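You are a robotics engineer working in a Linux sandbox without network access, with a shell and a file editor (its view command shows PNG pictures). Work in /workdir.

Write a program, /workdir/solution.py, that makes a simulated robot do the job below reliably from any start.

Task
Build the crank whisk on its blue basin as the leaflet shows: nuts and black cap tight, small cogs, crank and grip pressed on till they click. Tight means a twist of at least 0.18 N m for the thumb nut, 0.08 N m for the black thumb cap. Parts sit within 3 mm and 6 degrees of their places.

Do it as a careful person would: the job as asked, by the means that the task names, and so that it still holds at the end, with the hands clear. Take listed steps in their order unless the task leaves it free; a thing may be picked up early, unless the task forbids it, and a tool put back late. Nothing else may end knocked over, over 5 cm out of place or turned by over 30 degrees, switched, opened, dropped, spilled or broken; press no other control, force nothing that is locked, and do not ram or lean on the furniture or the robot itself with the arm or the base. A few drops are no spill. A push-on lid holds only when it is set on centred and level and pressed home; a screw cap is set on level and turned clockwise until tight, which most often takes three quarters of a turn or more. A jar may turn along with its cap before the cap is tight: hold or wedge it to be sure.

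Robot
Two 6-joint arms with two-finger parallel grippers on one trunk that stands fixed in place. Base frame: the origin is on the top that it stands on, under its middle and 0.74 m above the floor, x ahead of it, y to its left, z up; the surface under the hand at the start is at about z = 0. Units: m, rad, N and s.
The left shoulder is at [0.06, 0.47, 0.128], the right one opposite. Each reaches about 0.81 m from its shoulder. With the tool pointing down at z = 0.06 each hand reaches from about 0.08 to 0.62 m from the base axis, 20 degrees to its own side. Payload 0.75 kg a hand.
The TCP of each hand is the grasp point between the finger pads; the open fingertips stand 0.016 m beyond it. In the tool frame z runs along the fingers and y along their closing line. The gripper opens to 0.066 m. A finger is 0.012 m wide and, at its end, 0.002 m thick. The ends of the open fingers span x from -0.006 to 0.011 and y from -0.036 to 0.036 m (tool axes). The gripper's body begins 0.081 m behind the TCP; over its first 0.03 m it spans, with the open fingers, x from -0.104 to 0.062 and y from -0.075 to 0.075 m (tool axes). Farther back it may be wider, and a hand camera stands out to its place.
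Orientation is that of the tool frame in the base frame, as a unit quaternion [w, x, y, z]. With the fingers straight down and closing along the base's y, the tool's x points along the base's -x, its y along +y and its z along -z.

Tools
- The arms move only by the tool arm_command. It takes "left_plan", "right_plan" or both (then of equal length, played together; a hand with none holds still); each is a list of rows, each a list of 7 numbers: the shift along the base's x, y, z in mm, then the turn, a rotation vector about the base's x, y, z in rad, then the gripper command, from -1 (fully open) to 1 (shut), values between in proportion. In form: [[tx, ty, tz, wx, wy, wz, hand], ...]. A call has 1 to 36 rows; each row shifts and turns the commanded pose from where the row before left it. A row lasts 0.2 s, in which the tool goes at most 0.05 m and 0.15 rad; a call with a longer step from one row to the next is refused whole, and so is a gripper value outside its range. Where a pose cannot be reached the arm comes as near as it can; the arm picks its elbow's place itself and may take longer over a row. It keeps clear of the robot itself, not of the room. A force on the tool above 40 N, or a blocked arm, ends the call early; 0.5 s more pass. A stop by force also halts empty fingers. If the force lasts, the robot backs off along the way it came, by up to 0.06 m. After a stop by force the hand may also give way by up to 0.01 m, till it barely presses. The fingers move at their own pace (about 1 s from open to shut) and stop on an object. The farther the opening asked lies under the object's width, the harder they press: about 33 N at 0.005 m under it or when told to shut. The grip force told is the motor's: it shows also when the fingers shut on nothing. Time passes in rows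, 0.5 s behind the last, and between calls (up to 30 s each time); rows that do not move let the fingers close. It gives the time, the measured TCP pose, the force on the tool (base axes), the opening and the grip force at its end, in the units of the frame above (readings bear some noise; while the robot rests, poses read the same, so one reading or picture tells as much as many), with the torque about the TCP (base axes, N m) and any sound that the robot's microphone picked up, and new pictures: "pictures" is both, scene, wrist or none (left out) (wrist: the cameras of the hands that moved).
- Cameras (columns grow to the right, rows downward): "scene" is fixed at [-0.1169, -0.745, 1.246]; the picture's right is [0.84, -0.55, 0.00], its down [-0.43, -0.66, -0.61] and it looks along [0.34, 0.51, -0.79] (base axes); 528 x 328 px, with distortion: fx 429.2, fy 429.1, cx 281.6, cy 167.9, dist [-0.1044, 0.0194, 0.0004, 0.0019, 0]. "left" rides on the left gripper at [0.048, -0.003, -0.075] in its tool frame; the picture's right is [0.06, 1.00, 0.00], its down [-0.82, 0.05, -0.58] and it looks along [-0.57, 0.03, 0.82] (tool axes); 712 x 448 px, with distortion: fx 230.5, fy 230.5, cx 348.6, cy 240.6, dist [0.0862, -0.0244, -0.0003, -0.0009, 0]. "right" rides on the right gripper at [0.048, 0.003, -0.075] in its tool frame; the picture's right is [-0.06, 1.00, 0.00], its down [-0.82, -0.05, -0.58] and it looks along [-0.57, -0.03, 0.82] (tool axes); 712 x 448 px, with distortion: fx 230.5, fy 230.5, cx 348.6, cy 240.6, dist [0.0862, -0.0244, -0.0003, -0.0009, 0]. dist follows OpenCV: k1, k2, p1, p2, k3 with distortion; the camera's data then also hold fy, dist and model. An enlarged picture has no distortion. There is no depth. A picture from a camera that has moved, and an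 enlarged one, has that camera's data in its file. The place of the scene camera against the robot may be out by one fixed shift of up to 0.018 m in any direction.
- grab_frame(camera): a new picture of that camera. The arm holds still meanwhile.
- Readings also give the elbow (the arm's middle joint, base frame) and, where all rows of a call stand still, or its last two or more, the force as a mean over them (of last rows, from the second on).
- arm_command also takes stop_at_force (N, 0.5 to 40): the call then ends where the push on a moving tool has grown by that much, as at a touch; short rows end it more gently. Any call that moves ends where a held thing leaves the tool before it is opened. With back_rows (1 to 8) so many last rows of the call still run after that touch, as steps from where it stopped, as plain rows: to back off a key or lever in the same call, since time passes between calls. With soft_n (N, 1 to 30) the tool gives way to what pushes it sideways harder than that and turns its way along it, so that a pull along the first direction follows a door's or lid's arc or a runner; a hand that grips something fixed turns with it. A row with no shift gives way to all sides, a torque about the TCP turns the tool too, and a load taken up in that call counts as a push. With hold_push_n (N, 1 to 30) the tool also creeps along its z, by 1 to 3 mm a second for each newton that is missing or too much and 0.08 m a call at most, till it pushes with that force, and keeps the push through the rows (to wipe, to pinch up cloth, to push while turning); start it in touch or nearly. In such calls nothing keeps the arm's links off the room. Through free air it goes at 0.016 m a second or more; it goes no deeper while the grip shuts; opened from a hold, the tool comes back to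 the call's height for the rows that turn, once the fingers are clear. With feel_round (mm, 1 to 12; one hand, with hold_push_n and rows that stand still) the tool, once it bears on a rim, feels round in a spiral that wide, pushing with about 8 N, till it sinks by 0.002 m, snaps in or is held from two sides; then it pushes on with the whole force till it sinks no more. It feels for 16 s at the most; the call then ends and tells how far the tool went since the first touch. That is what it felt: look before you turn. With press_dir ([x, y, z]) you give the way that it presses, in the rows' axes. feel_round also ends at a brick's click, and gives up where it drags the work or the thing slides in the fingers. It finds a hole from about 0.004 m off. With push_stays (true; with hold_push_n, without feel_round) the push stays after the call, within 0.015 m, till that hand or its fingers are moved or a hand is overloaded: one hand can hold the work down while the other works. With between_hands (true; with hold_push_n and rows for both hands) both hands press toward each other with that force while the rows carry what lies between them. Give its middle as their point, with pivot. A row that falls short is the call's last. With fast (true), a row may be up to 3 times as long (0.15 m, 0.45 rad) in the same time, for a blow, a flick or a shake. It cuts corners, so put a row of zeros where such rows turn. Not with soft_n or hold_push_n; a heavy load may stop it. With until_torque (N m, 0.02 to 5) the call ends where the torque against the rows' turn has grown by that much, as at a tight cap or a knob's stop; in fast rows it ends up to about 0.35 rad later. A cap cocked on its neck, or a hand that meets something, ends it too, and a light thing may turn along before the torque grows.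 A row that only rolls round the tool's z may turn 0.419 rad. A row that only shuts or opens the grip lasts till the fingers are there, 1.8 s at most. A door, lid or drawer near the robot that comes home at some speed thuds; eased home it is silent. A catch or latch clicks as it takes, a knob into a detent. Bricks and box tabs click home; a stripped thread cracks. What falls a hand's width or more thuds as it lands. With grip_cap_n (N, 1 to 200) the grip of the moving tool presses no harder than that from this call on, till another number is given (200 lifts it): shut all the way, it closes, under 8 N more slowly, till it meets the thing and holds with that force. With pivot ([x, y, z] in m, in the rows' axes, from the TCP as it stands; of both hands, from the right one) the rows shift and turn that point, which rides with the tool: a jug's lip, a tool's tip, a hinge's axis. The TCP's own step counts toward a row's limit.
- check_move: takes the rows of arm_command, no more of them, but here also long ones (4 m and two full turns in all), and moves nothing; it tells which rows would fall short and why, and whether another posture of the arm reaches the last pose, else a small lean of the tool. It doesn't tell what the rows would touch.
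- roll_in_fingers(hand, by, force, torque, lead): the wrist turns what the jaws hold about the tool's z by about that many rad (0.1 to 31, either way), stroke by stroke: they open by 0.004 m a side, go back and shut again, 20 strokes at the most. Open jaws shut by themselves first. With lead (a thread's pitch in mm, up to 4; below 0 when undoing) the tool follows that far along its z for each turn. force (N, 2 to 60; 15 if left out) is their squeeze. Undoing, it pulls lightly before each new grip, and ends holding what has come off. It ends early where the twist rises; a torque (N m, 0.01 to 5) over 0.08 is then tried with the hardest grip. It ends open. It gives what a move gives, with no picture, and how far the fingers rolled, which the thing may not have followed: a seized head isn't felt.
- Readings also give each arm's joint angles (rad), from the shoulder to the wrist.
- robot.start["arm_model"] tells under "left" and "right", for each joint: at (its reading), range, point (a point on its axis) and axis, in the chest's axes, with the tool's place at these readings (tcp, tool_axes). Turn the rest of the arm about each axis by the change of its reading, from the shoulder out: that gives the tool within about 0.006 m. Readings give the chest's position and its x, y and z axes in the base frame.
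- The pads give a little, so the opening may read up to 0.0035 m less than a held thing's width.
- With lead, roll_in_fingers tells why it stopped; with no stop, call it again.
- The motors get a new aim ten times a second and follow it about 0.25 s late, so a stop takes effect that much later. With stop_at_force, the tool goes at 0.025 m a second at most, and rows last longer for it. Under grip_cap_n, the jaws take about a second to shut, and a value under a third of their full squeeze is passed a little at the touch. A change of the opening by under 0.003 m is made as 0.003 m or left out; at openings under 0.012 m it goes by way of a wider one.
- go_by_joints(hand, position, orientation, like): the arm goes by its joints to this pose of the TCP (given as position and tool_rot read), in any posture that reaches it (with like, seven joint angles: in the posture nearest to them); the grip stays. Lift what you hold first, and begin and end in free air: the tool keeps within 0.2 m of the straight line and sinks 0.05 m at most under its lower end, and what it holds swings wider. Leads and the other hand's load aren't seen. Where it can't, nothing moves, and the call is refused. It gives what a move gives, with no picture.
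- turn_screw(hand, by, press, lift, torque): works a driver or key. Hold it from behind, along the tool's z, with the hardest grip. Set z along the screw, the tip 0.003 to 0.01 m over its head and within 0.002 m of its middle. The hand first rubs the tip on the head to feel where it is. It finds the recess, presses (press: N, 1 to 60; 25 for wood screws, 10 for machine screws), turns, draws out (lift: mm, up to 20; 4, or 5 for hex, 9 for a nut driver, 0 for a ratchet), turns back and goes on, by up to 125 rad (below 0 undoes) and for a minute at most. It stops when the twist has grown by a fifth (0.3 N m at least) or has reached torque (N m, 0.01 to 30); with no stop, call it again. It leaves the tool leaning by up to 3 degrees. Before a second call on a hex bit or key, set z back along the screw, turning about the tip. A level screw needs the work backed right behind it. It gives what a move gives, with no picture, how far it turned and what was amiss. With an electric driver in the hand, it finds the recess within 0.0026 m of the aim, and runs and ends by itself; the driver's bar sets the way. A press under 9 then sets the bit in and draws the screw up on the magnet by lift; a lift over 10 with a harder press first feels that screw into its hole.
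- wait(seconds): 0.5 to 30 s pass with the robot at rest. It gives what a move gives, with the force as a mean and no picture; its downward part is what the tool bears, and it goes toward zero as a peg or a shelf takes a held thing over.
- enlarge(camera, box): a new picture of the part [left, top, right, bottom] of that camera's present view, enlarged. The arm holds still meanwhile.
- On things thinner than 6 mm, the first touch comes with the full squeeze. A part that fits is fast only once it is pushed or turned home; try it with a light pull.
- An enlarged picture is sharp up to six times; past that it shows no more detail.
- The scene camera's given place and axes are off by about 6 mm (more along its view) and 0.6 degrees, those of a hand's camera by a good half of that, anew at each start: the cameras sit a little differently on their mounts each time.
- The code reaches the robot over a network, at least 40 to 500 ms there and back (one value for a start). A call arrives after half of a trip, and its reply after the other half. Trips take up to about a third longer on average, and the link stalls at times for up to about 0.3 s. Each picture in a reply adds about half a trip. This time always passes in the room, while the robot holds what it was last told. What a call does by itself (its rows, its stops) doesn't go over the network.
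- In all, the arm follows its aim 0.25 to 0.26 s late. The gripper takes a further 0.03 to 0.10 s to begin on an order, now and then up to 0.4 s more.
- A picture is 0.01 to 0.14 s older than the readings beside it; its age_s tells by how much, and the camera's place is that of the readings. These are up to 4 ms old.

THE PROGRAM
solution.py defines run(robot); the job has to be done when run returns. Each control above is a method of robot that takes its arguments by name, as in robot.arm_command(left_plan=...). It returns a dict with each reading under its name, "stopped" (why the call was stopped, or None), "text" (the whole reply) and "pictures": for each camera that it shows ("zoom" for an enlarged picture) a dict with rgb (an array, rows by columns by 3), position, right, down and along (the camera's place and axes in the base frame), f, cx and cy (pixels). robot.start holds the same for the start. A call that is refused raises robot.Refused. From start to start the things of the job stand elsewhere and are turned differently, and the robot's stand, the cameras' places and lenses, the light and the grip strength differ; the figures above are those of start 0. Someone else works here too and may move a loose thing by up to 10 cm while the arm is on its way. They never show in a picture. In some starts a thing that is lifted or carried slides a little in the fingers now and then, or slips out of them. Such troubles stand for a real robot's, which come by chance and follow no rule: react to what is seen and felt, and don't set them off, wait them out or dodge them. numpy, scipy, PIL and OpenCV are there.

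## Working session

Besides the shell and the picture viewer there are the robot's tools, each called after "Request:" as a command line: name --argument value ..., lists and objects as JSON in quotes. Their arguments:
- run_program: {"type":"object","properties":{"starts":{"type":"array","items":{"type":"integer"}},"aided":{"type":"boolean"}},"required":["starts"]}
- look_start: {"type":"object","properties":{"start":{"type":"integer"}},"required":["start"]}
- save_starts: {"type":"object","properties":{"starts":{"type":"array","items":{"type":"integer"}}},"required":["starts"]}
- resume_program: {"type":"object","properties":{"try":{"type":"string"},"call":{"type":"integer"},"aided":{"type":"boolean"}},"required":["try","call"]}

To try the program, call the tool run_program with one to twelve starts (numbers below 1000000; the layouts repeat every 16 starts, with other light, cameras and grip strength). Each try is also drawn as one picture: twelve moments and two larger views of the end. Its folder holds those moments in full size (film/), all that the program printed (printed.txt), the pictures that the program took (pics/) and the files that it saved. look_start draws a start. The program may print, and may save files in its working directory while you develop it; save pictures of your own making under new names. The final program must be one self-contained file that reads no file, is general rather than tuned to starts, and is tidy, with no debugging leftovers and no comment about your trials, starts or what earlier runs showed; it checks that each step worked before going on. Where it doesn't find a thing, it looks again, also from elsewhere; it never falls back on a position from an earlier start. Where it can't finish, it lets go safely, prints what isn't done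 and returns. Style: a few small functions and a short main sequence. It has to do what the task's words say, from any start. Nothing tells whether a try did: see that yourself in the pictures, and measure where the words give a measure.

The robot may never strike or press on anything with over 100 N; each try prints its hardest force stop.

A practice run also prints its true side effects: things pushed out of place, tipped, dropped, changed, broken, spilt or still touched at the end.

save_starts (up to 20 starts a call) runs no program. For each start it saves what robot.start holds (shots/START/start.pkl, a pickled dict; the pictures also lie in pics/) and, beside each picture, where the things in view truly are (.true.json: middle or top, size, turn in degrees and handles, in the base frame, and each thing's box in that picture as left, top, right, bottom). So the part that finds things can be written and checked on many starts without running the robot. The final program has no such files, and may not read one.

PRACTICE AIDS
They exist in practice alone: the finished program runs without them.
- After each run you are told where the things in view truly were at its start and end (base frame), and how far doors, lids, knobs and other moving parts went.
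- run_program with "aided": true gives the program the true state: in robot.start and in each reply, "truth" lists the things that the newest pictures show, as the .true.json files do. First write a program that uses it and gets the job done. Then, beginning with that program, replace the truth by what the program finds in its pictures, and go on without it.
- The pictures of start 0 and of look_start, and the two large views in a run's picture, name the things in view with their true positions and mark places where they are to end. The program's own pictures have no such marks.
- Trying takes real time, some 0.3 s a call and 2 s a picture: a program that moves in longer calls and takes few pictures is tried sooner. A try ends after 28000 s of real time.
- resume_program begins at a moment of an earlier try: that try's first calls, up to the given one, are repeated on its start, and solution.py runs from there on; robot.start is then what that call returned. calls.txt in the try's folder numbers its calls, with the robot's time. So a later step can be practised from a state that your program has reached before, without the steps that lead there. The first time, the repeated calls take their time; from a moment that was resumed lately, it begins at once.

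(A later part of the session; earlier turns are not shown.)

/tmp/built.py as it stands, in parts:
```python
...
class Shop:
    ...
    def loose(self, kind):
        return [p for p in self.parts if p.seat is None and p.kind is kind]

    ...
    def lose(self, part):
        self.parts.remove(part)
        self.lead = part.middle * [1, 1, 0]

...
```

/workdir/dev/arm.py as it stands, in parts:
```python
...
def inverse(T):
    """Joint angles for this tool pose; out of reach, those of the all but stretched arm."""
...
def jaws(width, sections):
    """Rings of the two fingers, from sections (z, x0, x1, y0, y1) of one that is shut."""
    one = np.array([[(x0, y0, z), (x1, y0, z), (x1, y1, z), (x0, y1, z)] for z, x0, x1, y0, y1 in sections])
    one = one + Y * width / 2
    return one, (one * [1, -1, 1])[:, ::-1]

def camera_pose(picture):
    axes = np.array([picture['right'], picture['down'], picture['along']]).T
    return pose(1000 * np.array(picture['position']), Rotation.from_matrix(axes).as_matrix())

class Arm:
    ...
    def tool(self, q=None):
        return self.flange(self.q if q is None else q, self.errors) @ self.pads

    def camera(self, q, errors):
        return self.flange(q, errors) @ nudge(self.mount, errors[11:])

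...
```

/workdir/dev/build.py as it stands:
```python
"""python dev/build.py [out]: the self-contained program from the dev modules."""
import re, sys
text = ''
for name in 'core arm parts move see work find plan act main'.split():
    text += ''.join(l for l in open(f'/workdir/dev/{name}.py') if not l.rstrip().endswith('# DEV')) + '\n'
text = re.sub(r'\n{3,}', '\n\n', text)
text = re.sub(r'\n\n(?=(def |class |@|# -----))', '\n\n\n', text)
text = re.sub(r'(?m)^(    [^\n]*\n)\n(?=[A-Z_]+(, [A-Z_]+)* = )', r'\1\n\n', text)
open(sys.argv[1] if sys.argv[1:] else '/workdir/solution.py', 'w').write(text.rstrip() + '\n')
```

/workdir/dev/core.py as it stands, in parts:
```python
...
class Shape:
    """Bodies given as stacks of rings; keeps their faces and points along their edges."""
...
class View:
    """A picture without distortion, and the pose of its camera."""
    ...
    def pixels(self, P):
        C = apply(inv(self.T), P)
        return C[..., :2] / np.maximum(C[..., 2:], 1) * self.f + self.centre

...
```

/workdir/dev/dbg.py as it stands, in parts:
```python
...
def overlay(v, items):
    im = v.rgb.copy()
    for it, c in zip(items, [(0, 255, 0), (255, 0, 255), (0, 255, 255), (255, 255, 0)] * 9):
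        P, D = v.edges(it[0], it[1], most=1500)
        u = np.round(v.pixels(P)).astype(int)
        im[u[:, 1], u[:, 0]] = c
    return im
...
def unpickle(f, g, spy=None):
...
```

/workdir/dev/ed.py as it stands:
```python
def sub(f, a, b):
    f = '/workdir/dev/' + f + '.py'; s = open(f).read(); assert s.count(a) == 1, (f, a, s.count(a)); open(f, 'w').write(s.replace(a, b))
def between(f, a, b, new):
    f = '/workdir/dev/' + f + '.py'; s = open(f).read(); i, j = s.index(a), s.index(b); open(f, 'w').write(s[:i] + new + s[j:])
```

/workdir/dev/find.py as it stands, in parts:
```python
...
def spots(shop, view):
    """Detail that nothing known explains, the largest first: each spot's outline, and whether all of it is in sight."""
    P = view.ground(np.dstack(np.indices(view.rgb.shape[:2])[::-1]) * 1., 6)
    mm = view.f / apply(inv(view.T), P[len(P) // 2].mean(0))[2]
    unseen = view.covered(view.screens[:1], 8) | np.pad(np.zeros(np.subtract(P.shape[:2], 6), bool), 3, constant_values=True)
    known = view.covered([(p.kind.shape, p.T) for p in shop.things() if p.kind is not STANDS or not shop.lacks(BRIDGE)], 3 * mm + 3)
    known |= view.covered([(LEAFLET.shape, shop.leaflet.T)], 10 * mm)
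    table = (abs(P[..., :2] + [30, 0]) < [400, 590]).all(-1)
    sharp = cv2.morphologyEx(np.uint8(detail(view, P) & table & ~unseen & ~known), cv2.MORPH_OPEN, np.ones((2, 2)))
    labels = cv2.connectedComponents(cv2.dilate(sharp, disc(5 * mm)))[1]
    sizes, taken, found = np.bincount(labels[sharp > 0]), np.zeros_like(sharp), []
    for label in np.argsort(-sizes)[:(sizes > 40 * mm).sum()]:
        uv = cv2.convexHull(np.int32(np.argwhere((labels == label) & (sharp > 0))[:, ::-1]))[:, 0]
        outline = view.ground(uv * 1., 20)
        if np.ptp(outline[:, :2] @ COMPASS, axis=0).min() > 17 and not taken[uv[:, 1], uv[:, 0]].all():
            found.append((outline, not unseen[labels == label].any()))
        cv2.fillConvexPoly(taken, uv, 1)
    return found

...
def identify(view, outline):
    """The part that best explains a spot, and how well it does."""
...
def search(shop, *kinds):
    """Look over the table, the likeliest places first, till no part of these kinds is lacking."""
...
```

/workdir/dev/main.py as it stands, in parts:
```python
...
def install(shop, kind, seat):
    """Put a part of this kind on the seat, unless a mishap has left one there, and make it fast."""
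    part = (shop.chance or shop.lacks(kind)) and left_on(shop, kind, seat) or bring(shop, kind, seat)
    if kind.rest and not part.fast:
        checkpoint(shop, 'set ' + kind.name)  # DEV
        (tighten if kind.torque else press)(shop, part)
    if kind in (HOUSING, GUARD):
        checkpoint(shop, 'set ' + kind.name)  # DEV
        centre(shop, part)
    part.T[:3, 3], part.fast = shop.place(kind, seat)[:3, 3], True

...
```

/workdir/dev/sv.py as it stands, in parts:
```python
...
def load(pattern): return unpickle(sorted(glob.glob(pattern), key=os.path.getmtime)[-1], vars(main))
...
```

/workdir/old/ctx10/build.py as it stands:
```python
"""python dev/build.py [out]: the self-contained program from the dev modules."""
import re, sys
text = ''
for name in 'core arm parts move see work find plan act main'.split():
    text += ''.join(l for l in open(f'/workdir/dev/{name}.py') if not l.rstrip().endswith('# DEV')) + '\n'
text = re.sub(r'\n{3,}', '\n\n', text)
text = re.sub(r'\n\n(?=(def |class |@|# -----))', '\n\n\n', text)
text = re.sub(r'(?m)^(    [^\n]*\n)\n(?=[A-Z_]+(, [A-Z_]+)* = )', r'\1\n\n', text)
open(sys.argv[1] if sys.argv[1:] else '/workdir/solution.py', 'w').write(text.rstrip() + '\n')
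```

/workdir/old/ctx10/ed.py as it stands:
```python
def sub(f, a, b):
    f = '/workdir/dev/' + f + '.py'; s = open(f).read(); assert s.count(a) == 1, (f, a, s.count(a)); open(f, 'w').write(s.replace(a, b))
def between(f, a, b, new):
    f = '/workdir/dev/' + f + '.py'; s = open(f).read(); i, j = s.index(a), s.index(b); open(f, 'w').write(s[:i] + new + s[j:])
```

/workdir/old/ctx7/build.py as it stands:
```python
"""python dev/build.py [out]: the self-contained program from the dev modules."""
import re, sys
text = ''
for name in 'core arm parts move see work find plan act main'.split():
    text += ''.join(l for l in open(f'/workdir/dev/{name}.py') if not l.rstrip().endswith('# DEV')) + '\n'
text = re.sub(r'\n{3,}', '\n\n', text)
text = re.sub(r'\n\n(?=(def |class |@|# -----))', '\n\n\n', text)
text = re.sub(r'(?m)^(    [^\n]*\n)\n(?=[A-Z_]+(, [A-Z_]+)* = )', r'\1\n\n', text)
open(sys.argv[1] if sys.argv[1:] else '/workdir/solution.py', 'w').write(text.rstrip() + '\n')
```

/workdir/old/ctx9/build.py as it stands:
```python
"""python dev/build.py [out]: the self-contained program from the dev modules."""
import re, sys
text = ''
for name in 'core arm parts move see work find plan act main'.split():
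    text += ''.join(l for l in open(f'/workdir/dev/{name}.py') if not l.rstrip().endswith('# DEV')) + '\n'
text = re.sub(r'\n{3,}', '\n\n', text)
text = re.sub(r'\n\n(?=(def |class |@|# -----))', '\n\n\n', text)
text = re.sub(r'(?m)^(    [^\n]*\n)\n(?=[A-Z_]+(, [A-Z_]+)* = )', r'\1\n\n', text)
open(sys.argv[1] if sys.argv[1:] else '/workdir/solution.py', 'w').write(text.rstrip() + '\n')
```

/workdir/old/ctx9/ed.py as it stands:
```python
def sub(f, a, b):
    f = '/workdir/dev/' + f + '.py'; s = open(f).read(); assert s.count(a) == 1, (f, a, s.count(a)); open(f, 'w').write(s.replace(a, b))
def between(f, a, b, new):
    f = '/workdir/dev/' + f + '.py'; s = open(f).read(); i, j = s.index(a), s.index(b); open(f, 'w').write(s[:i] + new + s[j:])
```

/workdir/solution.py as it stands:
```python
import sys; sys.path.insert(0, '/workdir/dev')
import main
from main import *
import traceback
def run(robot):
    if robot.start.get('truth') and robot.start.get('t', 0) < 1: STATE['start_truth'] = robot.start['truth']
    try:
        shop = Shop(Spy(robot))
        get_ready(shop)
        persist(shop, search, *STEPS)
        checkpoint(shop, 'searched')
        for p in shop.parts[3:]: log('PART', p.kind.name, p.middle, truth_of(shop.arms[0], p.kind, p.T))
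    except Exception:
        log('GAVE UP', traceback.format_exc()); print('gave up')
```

Request:
run_program --starts '[303]' --aided true

```text
start 303: the program ran to its end; ended at 244 s after 167 calls; force stops 0; side effects: none; picture: runs/043_start303/film.png
truly, at the start (base frame, m): eared whisking basin middle [0.34, -0.004, 0.072], turned -91.0 degrees; whisk bridge middle [0.334, 0.297, 0.061], turned -91.0 degrees; wire beater middle [0.5, 0.142, 0.068], turned -58.0 degrees; wire beater middle [0.468, 0.267, 0.068], turned 88.0 degrees; splash guard middle [0.45, -0.23, 0.027], turned -91.0 degrees; splash guard middle [0.36, -0.229, 0.027], turned -91.0 degrees; drive cog middle [0.28, -0.353, 0.038], turned -134.0 degrees; cog housing middle [0.418, -0.378, 0.026], turned 34.0 degrees; small cog middle [0.184, -0.249, 0.022], turned 179.0 degrees; thumb nut middle [0.429, 0.361, 0.02], turned 44.0 degrees; small cog middle [0.164, -0.081, 0.016], turned -50.0 degrees; thumb nut middle [0.198, 0.08, 0.02], turned 173.0 degrees; crank arm middle [0.282, -0.185, 0.027], turned -52.0 degrees; black thumb cap middle [0.247, 0.409, 0.021], turned -49.0 degrees; crank grip middle [0.382, -0.54, 0.012], turned 118.0 degrees; whisk board middle [0.34, -0.004, 0.016], turned -91.0 degrees
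truly, at the end (base frame, m): eared whisking basin middle [0.34, -0.004, 0.072], turned -91.0 degrees; whisk bridge middle [0.334, 0.297, 0.061], turned -91.0 degrees; wire beater middle [0.5, 0.142, 0.068], turned -58.0 degrees; wire beater middle [0.468, 0.267, 0.068], turned 88.0 degrees; splash guard middle [0.45, -0.23, 0.027], turned -91.0 degrees; splash guard middle [0.36, -0.229, 0.027], turned -91.0 degrees; drive cog middle [0.28, -0.353, 0.038], turned -134.0 degrees; cog housing middle [0.418, -0.378, 0.026], turned 34.0 degrees; small cog middle [0.184, -0.249, 0.022], turned 179.0 degrees; thumb nut middle [0.429, 0.361, 0.02], turned 44.0 degrees; small cog middle [0.164, -0.081, 0.016], turned -50.0 degrees; thumb nut middle [0.198, 0.08, 0.02], turned 173.0 degrees; crank arm middle [0.282, -0.185, 0.027], turned -52.0 degrees; black thumb cap middle [0.247, 0.409, 0.021], turned -49.0 degrees; crank grip middle [0.382, -0.54, 0.012], turned 118.0 degrees; whisk leaflet middle [0.625, -0.27, 0.133], turned -90.0 degrees
```

```bash
cd /workdir; grep "SCAN\|spot\|PART\|FAILED" runs/043_start303/log.txt | cut -c1-210; echo; echo "--- spots without a close true part, all dev runs:"; cat runs/03[5-8]*/log.txt runs/040*/log.txt | grep "  spot" | python -c "
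import sys,re
import numpy as np
T=[];F=[]
for l in sys.stdin:
    m=re.search(r\"\('([a-z ]+)', ([\d.]+), ([\d.]+), ([\d.]+), ([\d.]+), array\(\[(.*?)\]\), '(?:\| err \[(.*?)\])?\",l)
    if not m: continue
    e=np.linalg.norm([float(x) for x in m[7].split()]) if m[7] else -1
    (T if 0<=e<15 else F).append((float(m[3]),m[1],float(m[2]),float(m[4]),m[6],round(e)))
print(len(T),len(F)); print('lowest true'); [print(t) for t in sorted(T)[:12]]; print('highest false'); [print(t) for t in sorted(F)[::-1][:25]]"
```

```text
SCAN [ 26. 283.  22.] left 121.3
  spot [ -5. 291.  20.] [ 72. 240.] ('bridge', 0.85, 1.79, 2.9, 0.0, array([-10., 300.,  62.]), '| err [ 1.24 -0.48  0.67] tilt 0.4/0 yaw -91.0')
  spot [152. 260.  20.] [97. 68.] ('beater', 0.69, 1.77, 0.5, 0.0, array([124., 273.,  68.]), '| err [ 0.83 -0.56 -0.08] tilt 0.2/0 yaw 88.0')
  spot [ 82. 366.  20.] [35. 32.] ('thumb nut', 0.87, 2.26, 0.8, 0.0, array([ 83., 367.,  19.]), '| err [ 0.8   0.61 -1.46] tilt 0.4/0 yaw 44.0')
SCAN [  0. 150.  15.] left 130.9
SCAN [  0. 430.  15.] left 136.0
SCAN [170. 200.  15.] left 141.4
  spot [170. 134.  20.] [66. 80.] ('beater', 0.66, 1.68, 1.3, 0.0, array([159., 148.,  68.]), '| err [ 1.32 -0.29  0.19] tilt 0.2/0 yaw -58.0')
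SCAN [-130.  450.   15.] left 148.9
  spot [-100.  411.   20.] [33. 29.] ('thumb cap', 0.89, 1.77, 1.0, 0.0, array([-99., 410.,  18.]), '| err [ 1.25 -1.19 -3.02] tilt 0.2/0 yaw -49.0')
SCAN [200. 450.  15.] left 155.2
SCAN [-200.  150.   15.] left 160.7
  spot [-141.   80.   20.] [30. 37.] ('thumb nut', 0.88, 2.23, 0.9, 0.0, array([-143.,   81.,   19.]), '| err [ 0.78 -0.09 -0.99] tilt 0.5/0 yaw 173.0')
SCAN [280. 120.  15.] left 168.1
SCAN [-340.  190.   15.] left 176.8
SCAN [   0. -150.   15.] right 189.3
  spot [  24. -223.   20.] [ 55. 151.] ('guard', 0.7, 1.98, 2.0, 1.0, array([  23., -225.,   26.]), '| err [-0.69 -0.18 -1.37] tilt 1.3/0 yaw -91.0')
  spot [ -58. -352.   20.] [45. 50.] ('drive cog', 0.83, 2.13, 0.2, 0.0, array([ -56., -350.,   39.]), '| err [-1.72 -0.1   1.2 ] tilt 0.1/0 yaw -134.0')
  spot [ -58. -178.   20.] [60. 72.] ('crank', 0.69, 1.7, 1.7, 1.0, array([ -55., -183.,   27.]), '| err [-0.37 -0.64  0.25] tilt 0.7/0 yaw -52.0')
SCAN [-200. -150.   15.] right 196.8
  spot [-172.  -83.   20.] [34. 54.] ('small cog', 0.82, 2.06, 0.4, 44.0, array([-175.,  -79.,   16.]), '| err [-0.23  0.75  0.23] tilt 43.6/44 yaw -50.0')
  spot [-150. -244.   20.] [33. 39.] ('small cog', 0.79, 2.22, 0.2, 0.0, array([-151., -246.,   23.]), '| err [0.26 1.52 0.77] tilt 0.4/0 yaw 179.0')
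SCAN [-340. -190.   15.] right 212.9
  spot [-403. -372.   20.] [ 57. 114.] None
SCAN [  50. -430.   15.] right 223.0
  spot [  84. -381.   20.] [141. 125.] ('housing', 0.93, 2.08, 2.1, 0.0, array([  84., -373.,   27.]), '| err [-0.29 -0.21  0.93] tilt 0.3/0 yaw 34.0')
  spot [  47. -534.   20.] [44. 33.] ('grip', 0.81, 1.72, 0.7, 84.0, array([  51., -536.,   13.]), '| err [-0.62 -0.48  1.16] tilt 84.2/85 yaw 118.0')
SCAN [-130. -450.   15.] right 231.2
SCAN [ 220. -500.   15.] right 236.3
SCAN [ 110.98 -234.3    20.  ] right 241.3
  spot [ 114. -223.   20.] [ 56. 150.] ('guard', 0.63, 1.92, 2.0, 1.0, array([ 114., -225.,   26.]), '| err [-0.43 -0.86 -1.38] tilt 1.5/0 yaw -91.0')
PART bridge [-10.02 300.37  61.67] | err [ 1.24 -0.48  0.67] tilt 0.4/0 yaw -91.0
PART beater [124.08 272.63  67.92] | err [ 0.83 -0.56 -0.08] tilt 0.2/0 yaw 88.0
PART thumb nut [ 83.42 367.1   18.54] | err [ 0.8   0.61 -1.46] tilt 0.4/0 yaw 44.0
PART beater [158.75 148.48  68.19] | err [ 1.32 -0.29  0.19] tilt 0.2/0 yaw -58.0
PART thumb cap [-98.94 410.13  17.98] | err [ 1.25 -1.19 -3.02] tilt 0.2/0 yaw -49.0
PART thumb nut [-142.66   81.42   19.01] | err [ 0.78 -0.09 -0.99] tilt 0.5/0 yaw 173.0
PART guard [  23.23 -224.79   25.63] | err [-0.69 -0.18 -1.37] tilt 1.3/0 yaw -91.0
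PART drive cog [ -55.62 -350.09   39.2 ] | err [-1.72 -0.1   1.2 ] tilt 0.1/0 yaw -134.0
PART crank [ -55.2  -182.62   27.25] | err [-0.37 -0.64  0.25] tilt 0.7/0 yaw -52.0
PART small cog [-174.86  -79.31   16.23] | err [-0.23  0.75  0.23] tilt 43.6/44 yaw -50.0
PART small cog [-151.44 -246.16   22.77] | err [0.26 1.52 0.77] tilt 0.4/0 yaw 179.0
PART housing [  84.23 -372.79   26.93] | err [-0.29 -0.21  0.93] tilt 0.3/0 yaw 34.0
PART grip [  50.72 -535.67   13.16] | err [-0.62 -0.48  1.16] tilt 84.2/85 yaw 118.0
PART guard [ 113.5  -224.9    25.62] | err [-0.43 -0.86 -1.38] tilt 1.5/0 yaw -91.0

--- spots without a close true part, all dev runs:
462 4
lowest true
(1.22, 'bridge', 0.53, 3.1, '-11., 296.,  59.', 5)
(1.23, 'bridge', 0.54, 3.2, '-10., 296.,  59.', 4)
(1.29, 'grip', 0.64, 0.8, ' -30., -375.,   23.', 1)
(1.32, 'bridge', 0.54, 3.2, '-10., 295.,  61.', 5)
(1.32, 'crank', 0.69, 3.9, '-181., -161.,   17.', 3)
(1.33, 'crank', 0.58, 1.6, '-182., -162.,   17.', 2)
(1.34, 'crank', 0.64, 5.5, '-181., -161.,   19.', 2)
(1.34, 'grip', 0.68, 0.8, ' -30., -375.,   24.', 0)
(1.34, 'guard', 0.67, 9.2, '   1., -252.,   27.', 1)
(1.37, 'bridge', 0.56, 2.9, '-10., 296.,  58.', 6)
(1.37, 'grip', 0.75, 0.9, ' -51., -278.,   25.', 1)
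(1.38, 'grip', 0.74, 0.7, '  -4., -359.,   24.', 2)
highest false
(1.05, 'crank', 0.55, 3.1, '-17., 381.,  49.', 815)
(1.05, 'crank', 0.5, 2.1, ' -8., 245.,  29.', 678)
(0.83, 'bridge', 0.57, 4.9, '-11., 295.,  43.', 18)
(0.76, 'crank', 0.51, 2.5, '-399.,  367.,   39.', 572)
```

```bash
cd /workdir; cat dev/sv.py | head -40; ls runs/043_start303/ck; cat > /tmp/r1.py <<'EOF'
from sv import *
import glob, json, main
from main import *
STATE['quiet']=True
shop = unpickle(sorted(glob.glob('/workdir/runs/043_start303/ck/*'))[-1], vars(main))
arm = shop.arms[1]
def view(n):
    j = json.load(open(f'/workdir/runs/042_start303/pics/{n}_zoom.json'))
    rgb = cv2.imread(f'/workdir/runs/042_start303/pics/{n}_zoom.png')[:, :, ::-1].copy()
    C = camera_pose(j); q = inverse(inv(arm.shoulder) @ C @ inv(arm.mount)); arm.q = q
    return View(rgb, j['f'], (j['cx'], j['cy']), arm.camera(q, arm.errors), [(Shape(*jaws(66, FINGER_HULL), spacing=20), arm.tool())])
v = view(174)
ims=[v.rgb]
for o, whole in spots(shop, v):
    print('spot', o.mean(0), np.ptp(o,axis=0), whole)
    for n in (176,177):
        z = view(n)
        u = z.pixels(o)
        if (u.min(0) > 0).all() and (u.max(0) < [712,448]).all():
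            s, p = identify(z, o)
            print('  ', n, s, p and (p.kind.name, p.info, p.middle))
            im = overlay(z, [(p.kind.shape, p.T)] if p else []); cv2.polylines(im, [np.int32(u)], True, (255,0,0), 1); ims.append(im)
cv2.imwrite('/tmp/m.png', np.hstack(ims[:3])[:, :, ::-1])
EOF
dev/py /tmp/r1.py 2>&1 | tail -20
```

```text
import sys; sys.path.insert(0,'/workdir/dev')
import main
from main import *
import glob
from mont import mont
STATE['quiet']=True
RUNS={int(d.split('start')[1]):d for d in glob.glob('/workdir/runs/029_*')+glob.glob('/workdir/runs/030_*')}
def load(pattern): return unpickle(sorted(glob.glob(pattern), key=os.path.getmtime)[-1], vars(main))
def unpack(d):
    v=View(cv2.imdecode(d['png'],1),d['f'],d['centre'],d['T'],[(Shape(*jaws(d['width'],FINGER_HULL),spacing=20),d['tool'])]); v.q=d['q']; return v
def old_shop(st):
    d = pickle.load(open(glob.glob(RUNS[st]+'/ck/*.pkl')[0], 'rb')); shop = Shop.__new__(Shop); shop.arms = []; shop.chance=0
    for ad in d['arms']:
        a = Arm.__new__(Arm); a.__dict__.update(ad); a.part=None; a.opening=OPEN; shop.arms.append(a)
    shop.basin, shop.leaflet = Part(BASIN, pose(Z * BOARD_TOP), pose()), Part(LEAFLET, pose([283, -270, 0]))
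    shop.parts = [shop.basin, shop.leaflet, Part(STANDS, pose(Z * BOARD_TOP))]
    return shop
def survey(st):
    S=pickle.load(open(RUNS[st]+'/survey.pkl','rb')); shop=old_shop(st)
    T0=shop.leaflet.T; shop.leaflet.T=best_fit(LEAFLET.shape,pose(np.outer(np.arange(-80,81,16),Y))@T0,[unpack(d) for d in S['data'] if d['tag']=='patch' and d['k'] in (7,8)],8,lambda T: gap(T,T0)/[10,200,2,.01,.01,.03])[0]
    Ri=inv(S['room']); things={}
    for tr in [S['truth']]+[d['truth'] for d in S['data']]:
        for t in tr:
            if t['name'] in NAMES:
                c=apply(Ri,np.array(t['centre'])*1000)
                if not any(k[0]==t['name'] and norm(c-things[k][1])<25 for k in things): things[(t['name'],len(things))]=([x for x in STEPS if KNAME[x.name]==t['name']][0],c,t)
    return shop,S['data'],list(things.values())
import json, re
def rundir(st): return sorted(glob.glob(f'/workdir/runs/*_start{st}'))[-1]
def replay(d, k, arm, width=66):
    f = sorted(glob.glob(d + '/pics/*zoom.json'), key=lambda f: int(os.path.basename(f).split('_')[0]))[k - 1]; j = json.load(open(f))
    q = inverse(inv(arm.shoulder) @ camera_pose(j) @ inv(arm.mount))
    v = View(cv2.imread(f[:-4] + 'png')[:, :, ::-1].copy(), j['f'], (j['cx'], j['cy']), arm.camera(q, arm.errors), [(Shape(*jaws(width, FINGER_HULL), spacing=20), arm.tool(q))]); v.q = q
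    return v
def events(d, pat):
    L = [re.sub(r' +', ' ', l).replace('[ ', '[') for l in open(d + '/log.txt')]
    return [(l, int(re.search(r'\d+', L[i + 1])[0])) for i, l in enumerate(L[:-1]) if re.search(pat, l) and L[i + 1].startswith(' [k')]
114.5_83.pkl
244.1_167.pkl
spot [-406.73 -276.22   20.  ] [ 60.28 453.07   0.  ] True
   176 1.3019604965753084 ('bridge', (np.float64(0.55), 1.3, np.float64(50.0), 72), array([-445.14, -183.75,   60.11]))
```

View /tmp/m.png

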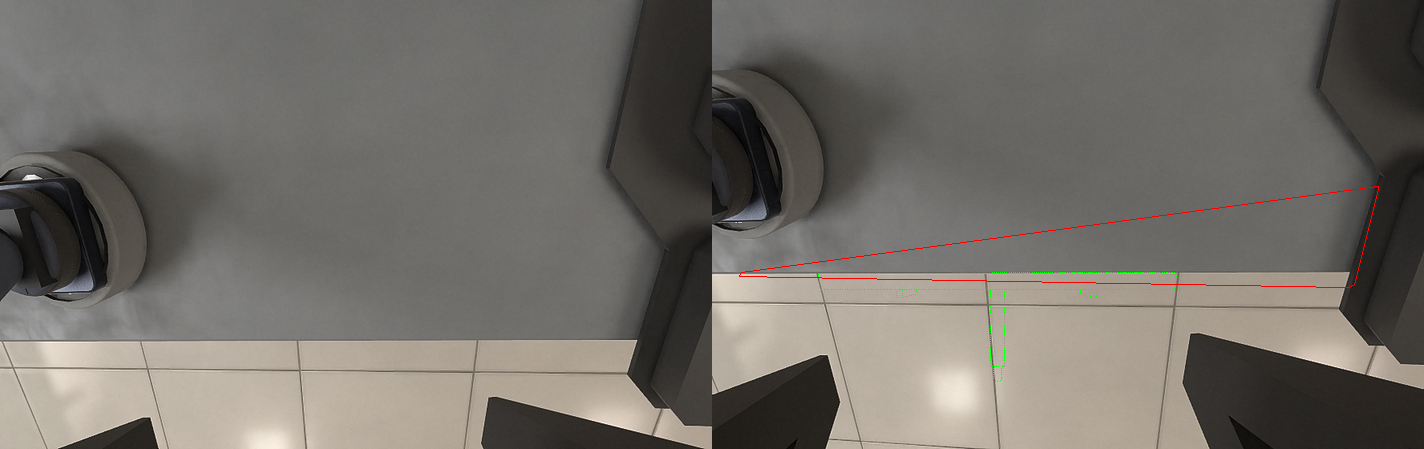

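```bash
cd /workdir; cat runs/03[1-8]*/log.txt runs/04[03]*/log.txt | grep "  spot" | python -c "
import sys,re
import numpy as np
T=[]
for l in sys.stdin:
    m=re.search(r\"\('([a-z ]+)', ([\d.]+), ([\d.]+), ([\d.]+), ([\d.]+), array\(\[(.*?)\]\), '(?:\| err \[(.*?)\])?\",l)
    if not m: continue
    e=np.linalg.norm([float(x) for x in m[7].split()]) if m[7] else -1
    T.append((float(m[4]),m[1],float(m[2]),float(m[3]),m[6],round(e)))
print(len(T)); [print(t) for t in sorted(T)[::-1][:22]]
P=np.array([[float(x) for x in t[4].split(',')] for t in T if 0<=t[5]<15]); print(P.min(0),P.max(0))"; echo; cat runs/03[1-8]*/log.txt runs/04[03]*/log.txt | grep "  spot" | grep None | cut -c1-60 | sort | uniq | head -40
```

```text
1089
(41.1, 'housing', 0.83, 1.46, ' 101., -414.,   26.', 1)
(38.4, 'housing', 0.22, 0.61, ' 109., -389.,   28.', 2)
(30.3, 'housing', 0.79, 1.42, '  98., -435.,   26.', 0)
(29.9, 'housing', 0.82, 1.46, '  99., -435.,   27.', 1)
(29.9, 'housing', 0.81, 1.45, '  99., -435.,   27.', 1)
(18.7, 'housing', 0.9, 1.63, '  89., -471.,   18.', 10)
(15.5, 'housing', 0.9, 1.58, '  89., -469.,   18.', 10)
(11.3, 'guard', 0.52, 1.22, '270., -91.,  25.', 259)
(9.9, 'crank', 0.32, 0.76, '-13., 349.,  51.', 700)
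(9.7, 'crank', 0.53, 1.49, ' 74., 476.,  23.', 801)
(9.6, 'thumb cap', 0.08, 0.47, '-11., 346.,  27.', 76)
(9.2, 'guard', 0.67, 1.34, '   1., -252.,   27.', 1)
(9.2, 'guard', 0.25, 0.87, '  1., 343.,  37.', 602)
(9.1, 'guard', 0.66, 1.44, '   1., -253.,   28.', 1)
(9.1, 'guard', 0.61, 1.35, '   2., -252.,   27.', 1)
(9.1, 'guard', 0.43, 0.96, ' 25., 290.,  39.', 515)
(9.0, 'thumb cap', 0.26, 0.55, ' 13., 266.,  21.', 221)
(9.0, 'bridge', 0.85, 1.86, '-37., 155.,  49.', 1)
(8.9, 'thumb cap', 0.21, 0.65, ' 10., 255.,  20.', 198)
(8.9, 'thumb cap', 0.15, 0.72, '  4., 258.,  20.', 234)
(8.9, 'crank', 0.6, 1.07, '  1., 299.,  48.', 572)
(8.8, 'thumb cap', 0.25, 0.55, ' 12., 269.,  23.', 177)
[-285. -536.    5.] [268. 442.  69.]

  spot [  37. -454.   20.] [37. 31.] None
  spot [  46. -450.   20.] [46. 23.] None
  spot [ -33. -105.   20.] [ 59. 115.] None
  spot [ -6. 235.  20.] [72. 18.] None
  spot [ -8. 367.  20.] [74. 18.] None
  spot [ -9. 365.  20.] [75. 21.] None
  spot [ 137. -161.   20.] [18. 52.] None
  spot [ 64. 453.  20.] [146.  33.] None
  spot [-176. -183.   20.] [ 35. 114.] None
  spot [-397.  418.   20.] [45. 22.] None
  spot [-401.  417.   20.] [42. 19.] None
  spot [-403.  407.   20.] [44. 80.] None
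  spot [-403. -372.   20.] [ 57. 114.] None
  spot [-405.  419.   20.] [42. 21.] None
  spot [-405.  420.   20.] [44. 23.] None
  spot [-405. -391.   20.] [ 50. 112.] None
  spot [-406.  420.   20.] [40. 22.] None
  spot [-407.  421.   20.] [33. 18.] None
  spot [-408. -407.   20.] [44. 23.] None
  spot [-415.  400.   20.] [21. 26.] None
  spot [159. 138.  20.] [ 69. 103.] None
  spot [162.  43.  20.] [ 76. 103.] None
  spot [192.  47.  20.] [88. 77.] None
```

```bash
cd /workdir; cat > /tmp/e2.py <<'EOF'
from ed import *
sub('find', "table = (abs(P[..., :2] + [30, 0]) < [400, 590]).all(-1)", "table = (abs(P[..., :2]) < [375, 590]).all(-1)")
sub('main', '''and make it fast."""
    part = (shop.chance''', '''and make it fast."""
    if shop.chance == 3:        # what gives trouble again and again may be something else, so it is sought anew
        for part in shop.loose(kind):
            shop.lose(part)
    part = (shop.chance''')
EOF
dev/py /tmp/e2.py; dev/py /tmp/r1.py 2>&1 | tail; sed -n 14,28p dev/main.py; grep -n "shop.lead\|self.lead" dev/*.py | cut -c1-170
```

```text
def install(shop, kind, seat):
    """Put a part of this kind on the seat, unless a mishap has left one there, and make it fast."""
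    if shop.chance == 3:        # what gives trouble again and again may be something else, so it is sought anew
        for part in shop.loose(kind):
            shop.lose(part)
    part = (shop.chance or shop.lacks(kind)) and left_on(shop, kind, seat) or bring(shop, kind, seat)
    if kind.rest and not part.fast:
        checkpoint(shop, 'set ' + kind.name)  # DEV
        (tighten if kind.torque else press)(shop, part)
    if kind in (HOUSING, GUARD):
        checkpoint(shop, 'set ' + kind.name)  # DEV
        centre(shop, part)
    part.T[:3, 3], part.fast = shop.place(kind, seat)[:3, 3], True

def go_over(shop, kind):
dev/dbg.py:64:    pickle.dump(dict(arms=arms, lens=[dict(a.lens, rgb=np.zeros(a.lens['rgb'].shape[:2] + (0,))) for a in shop.arms], lead=shop.lead,
dev/dbg.py:70:    shop = g['Shop'].__new__(g['Shop']); shop.arms, shop.parts, shop.lead, shop.chance = [], [], d['lead'], 0
dev/find.py:157:    for P in [shop.lead, *sorted(PATCHES, key=lambda P: norm(P - shop.lead) + 1e3 * (P[1] * shop.lead[1] < 0))]:
dev/move.py:12:        self.lead = self.parts[-1].middle       # where a search begins
dev/move.py:51:        self.lead = part.middle * [1, 1, 0]
```

```bash
cd /workdir; python dev/build.py; cp solution.py old/ctx10/solution_b.py; diff old/ctx10/solution_a.py solution.py
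```

```text
1058c1058
<     table = (abs(P[..., :2] + [30, 0]) < [400, 590]).all(-1)
---
>     table = (abs(P[..., :2]) < [375, 590]).all(-1)
1616a1617,1619
>     if shop.chance == 3:        # what gives trouble again and again may be something else, so it is sought anew
>         for part in shop.loose(kind):
>             shop.lose(part)
```

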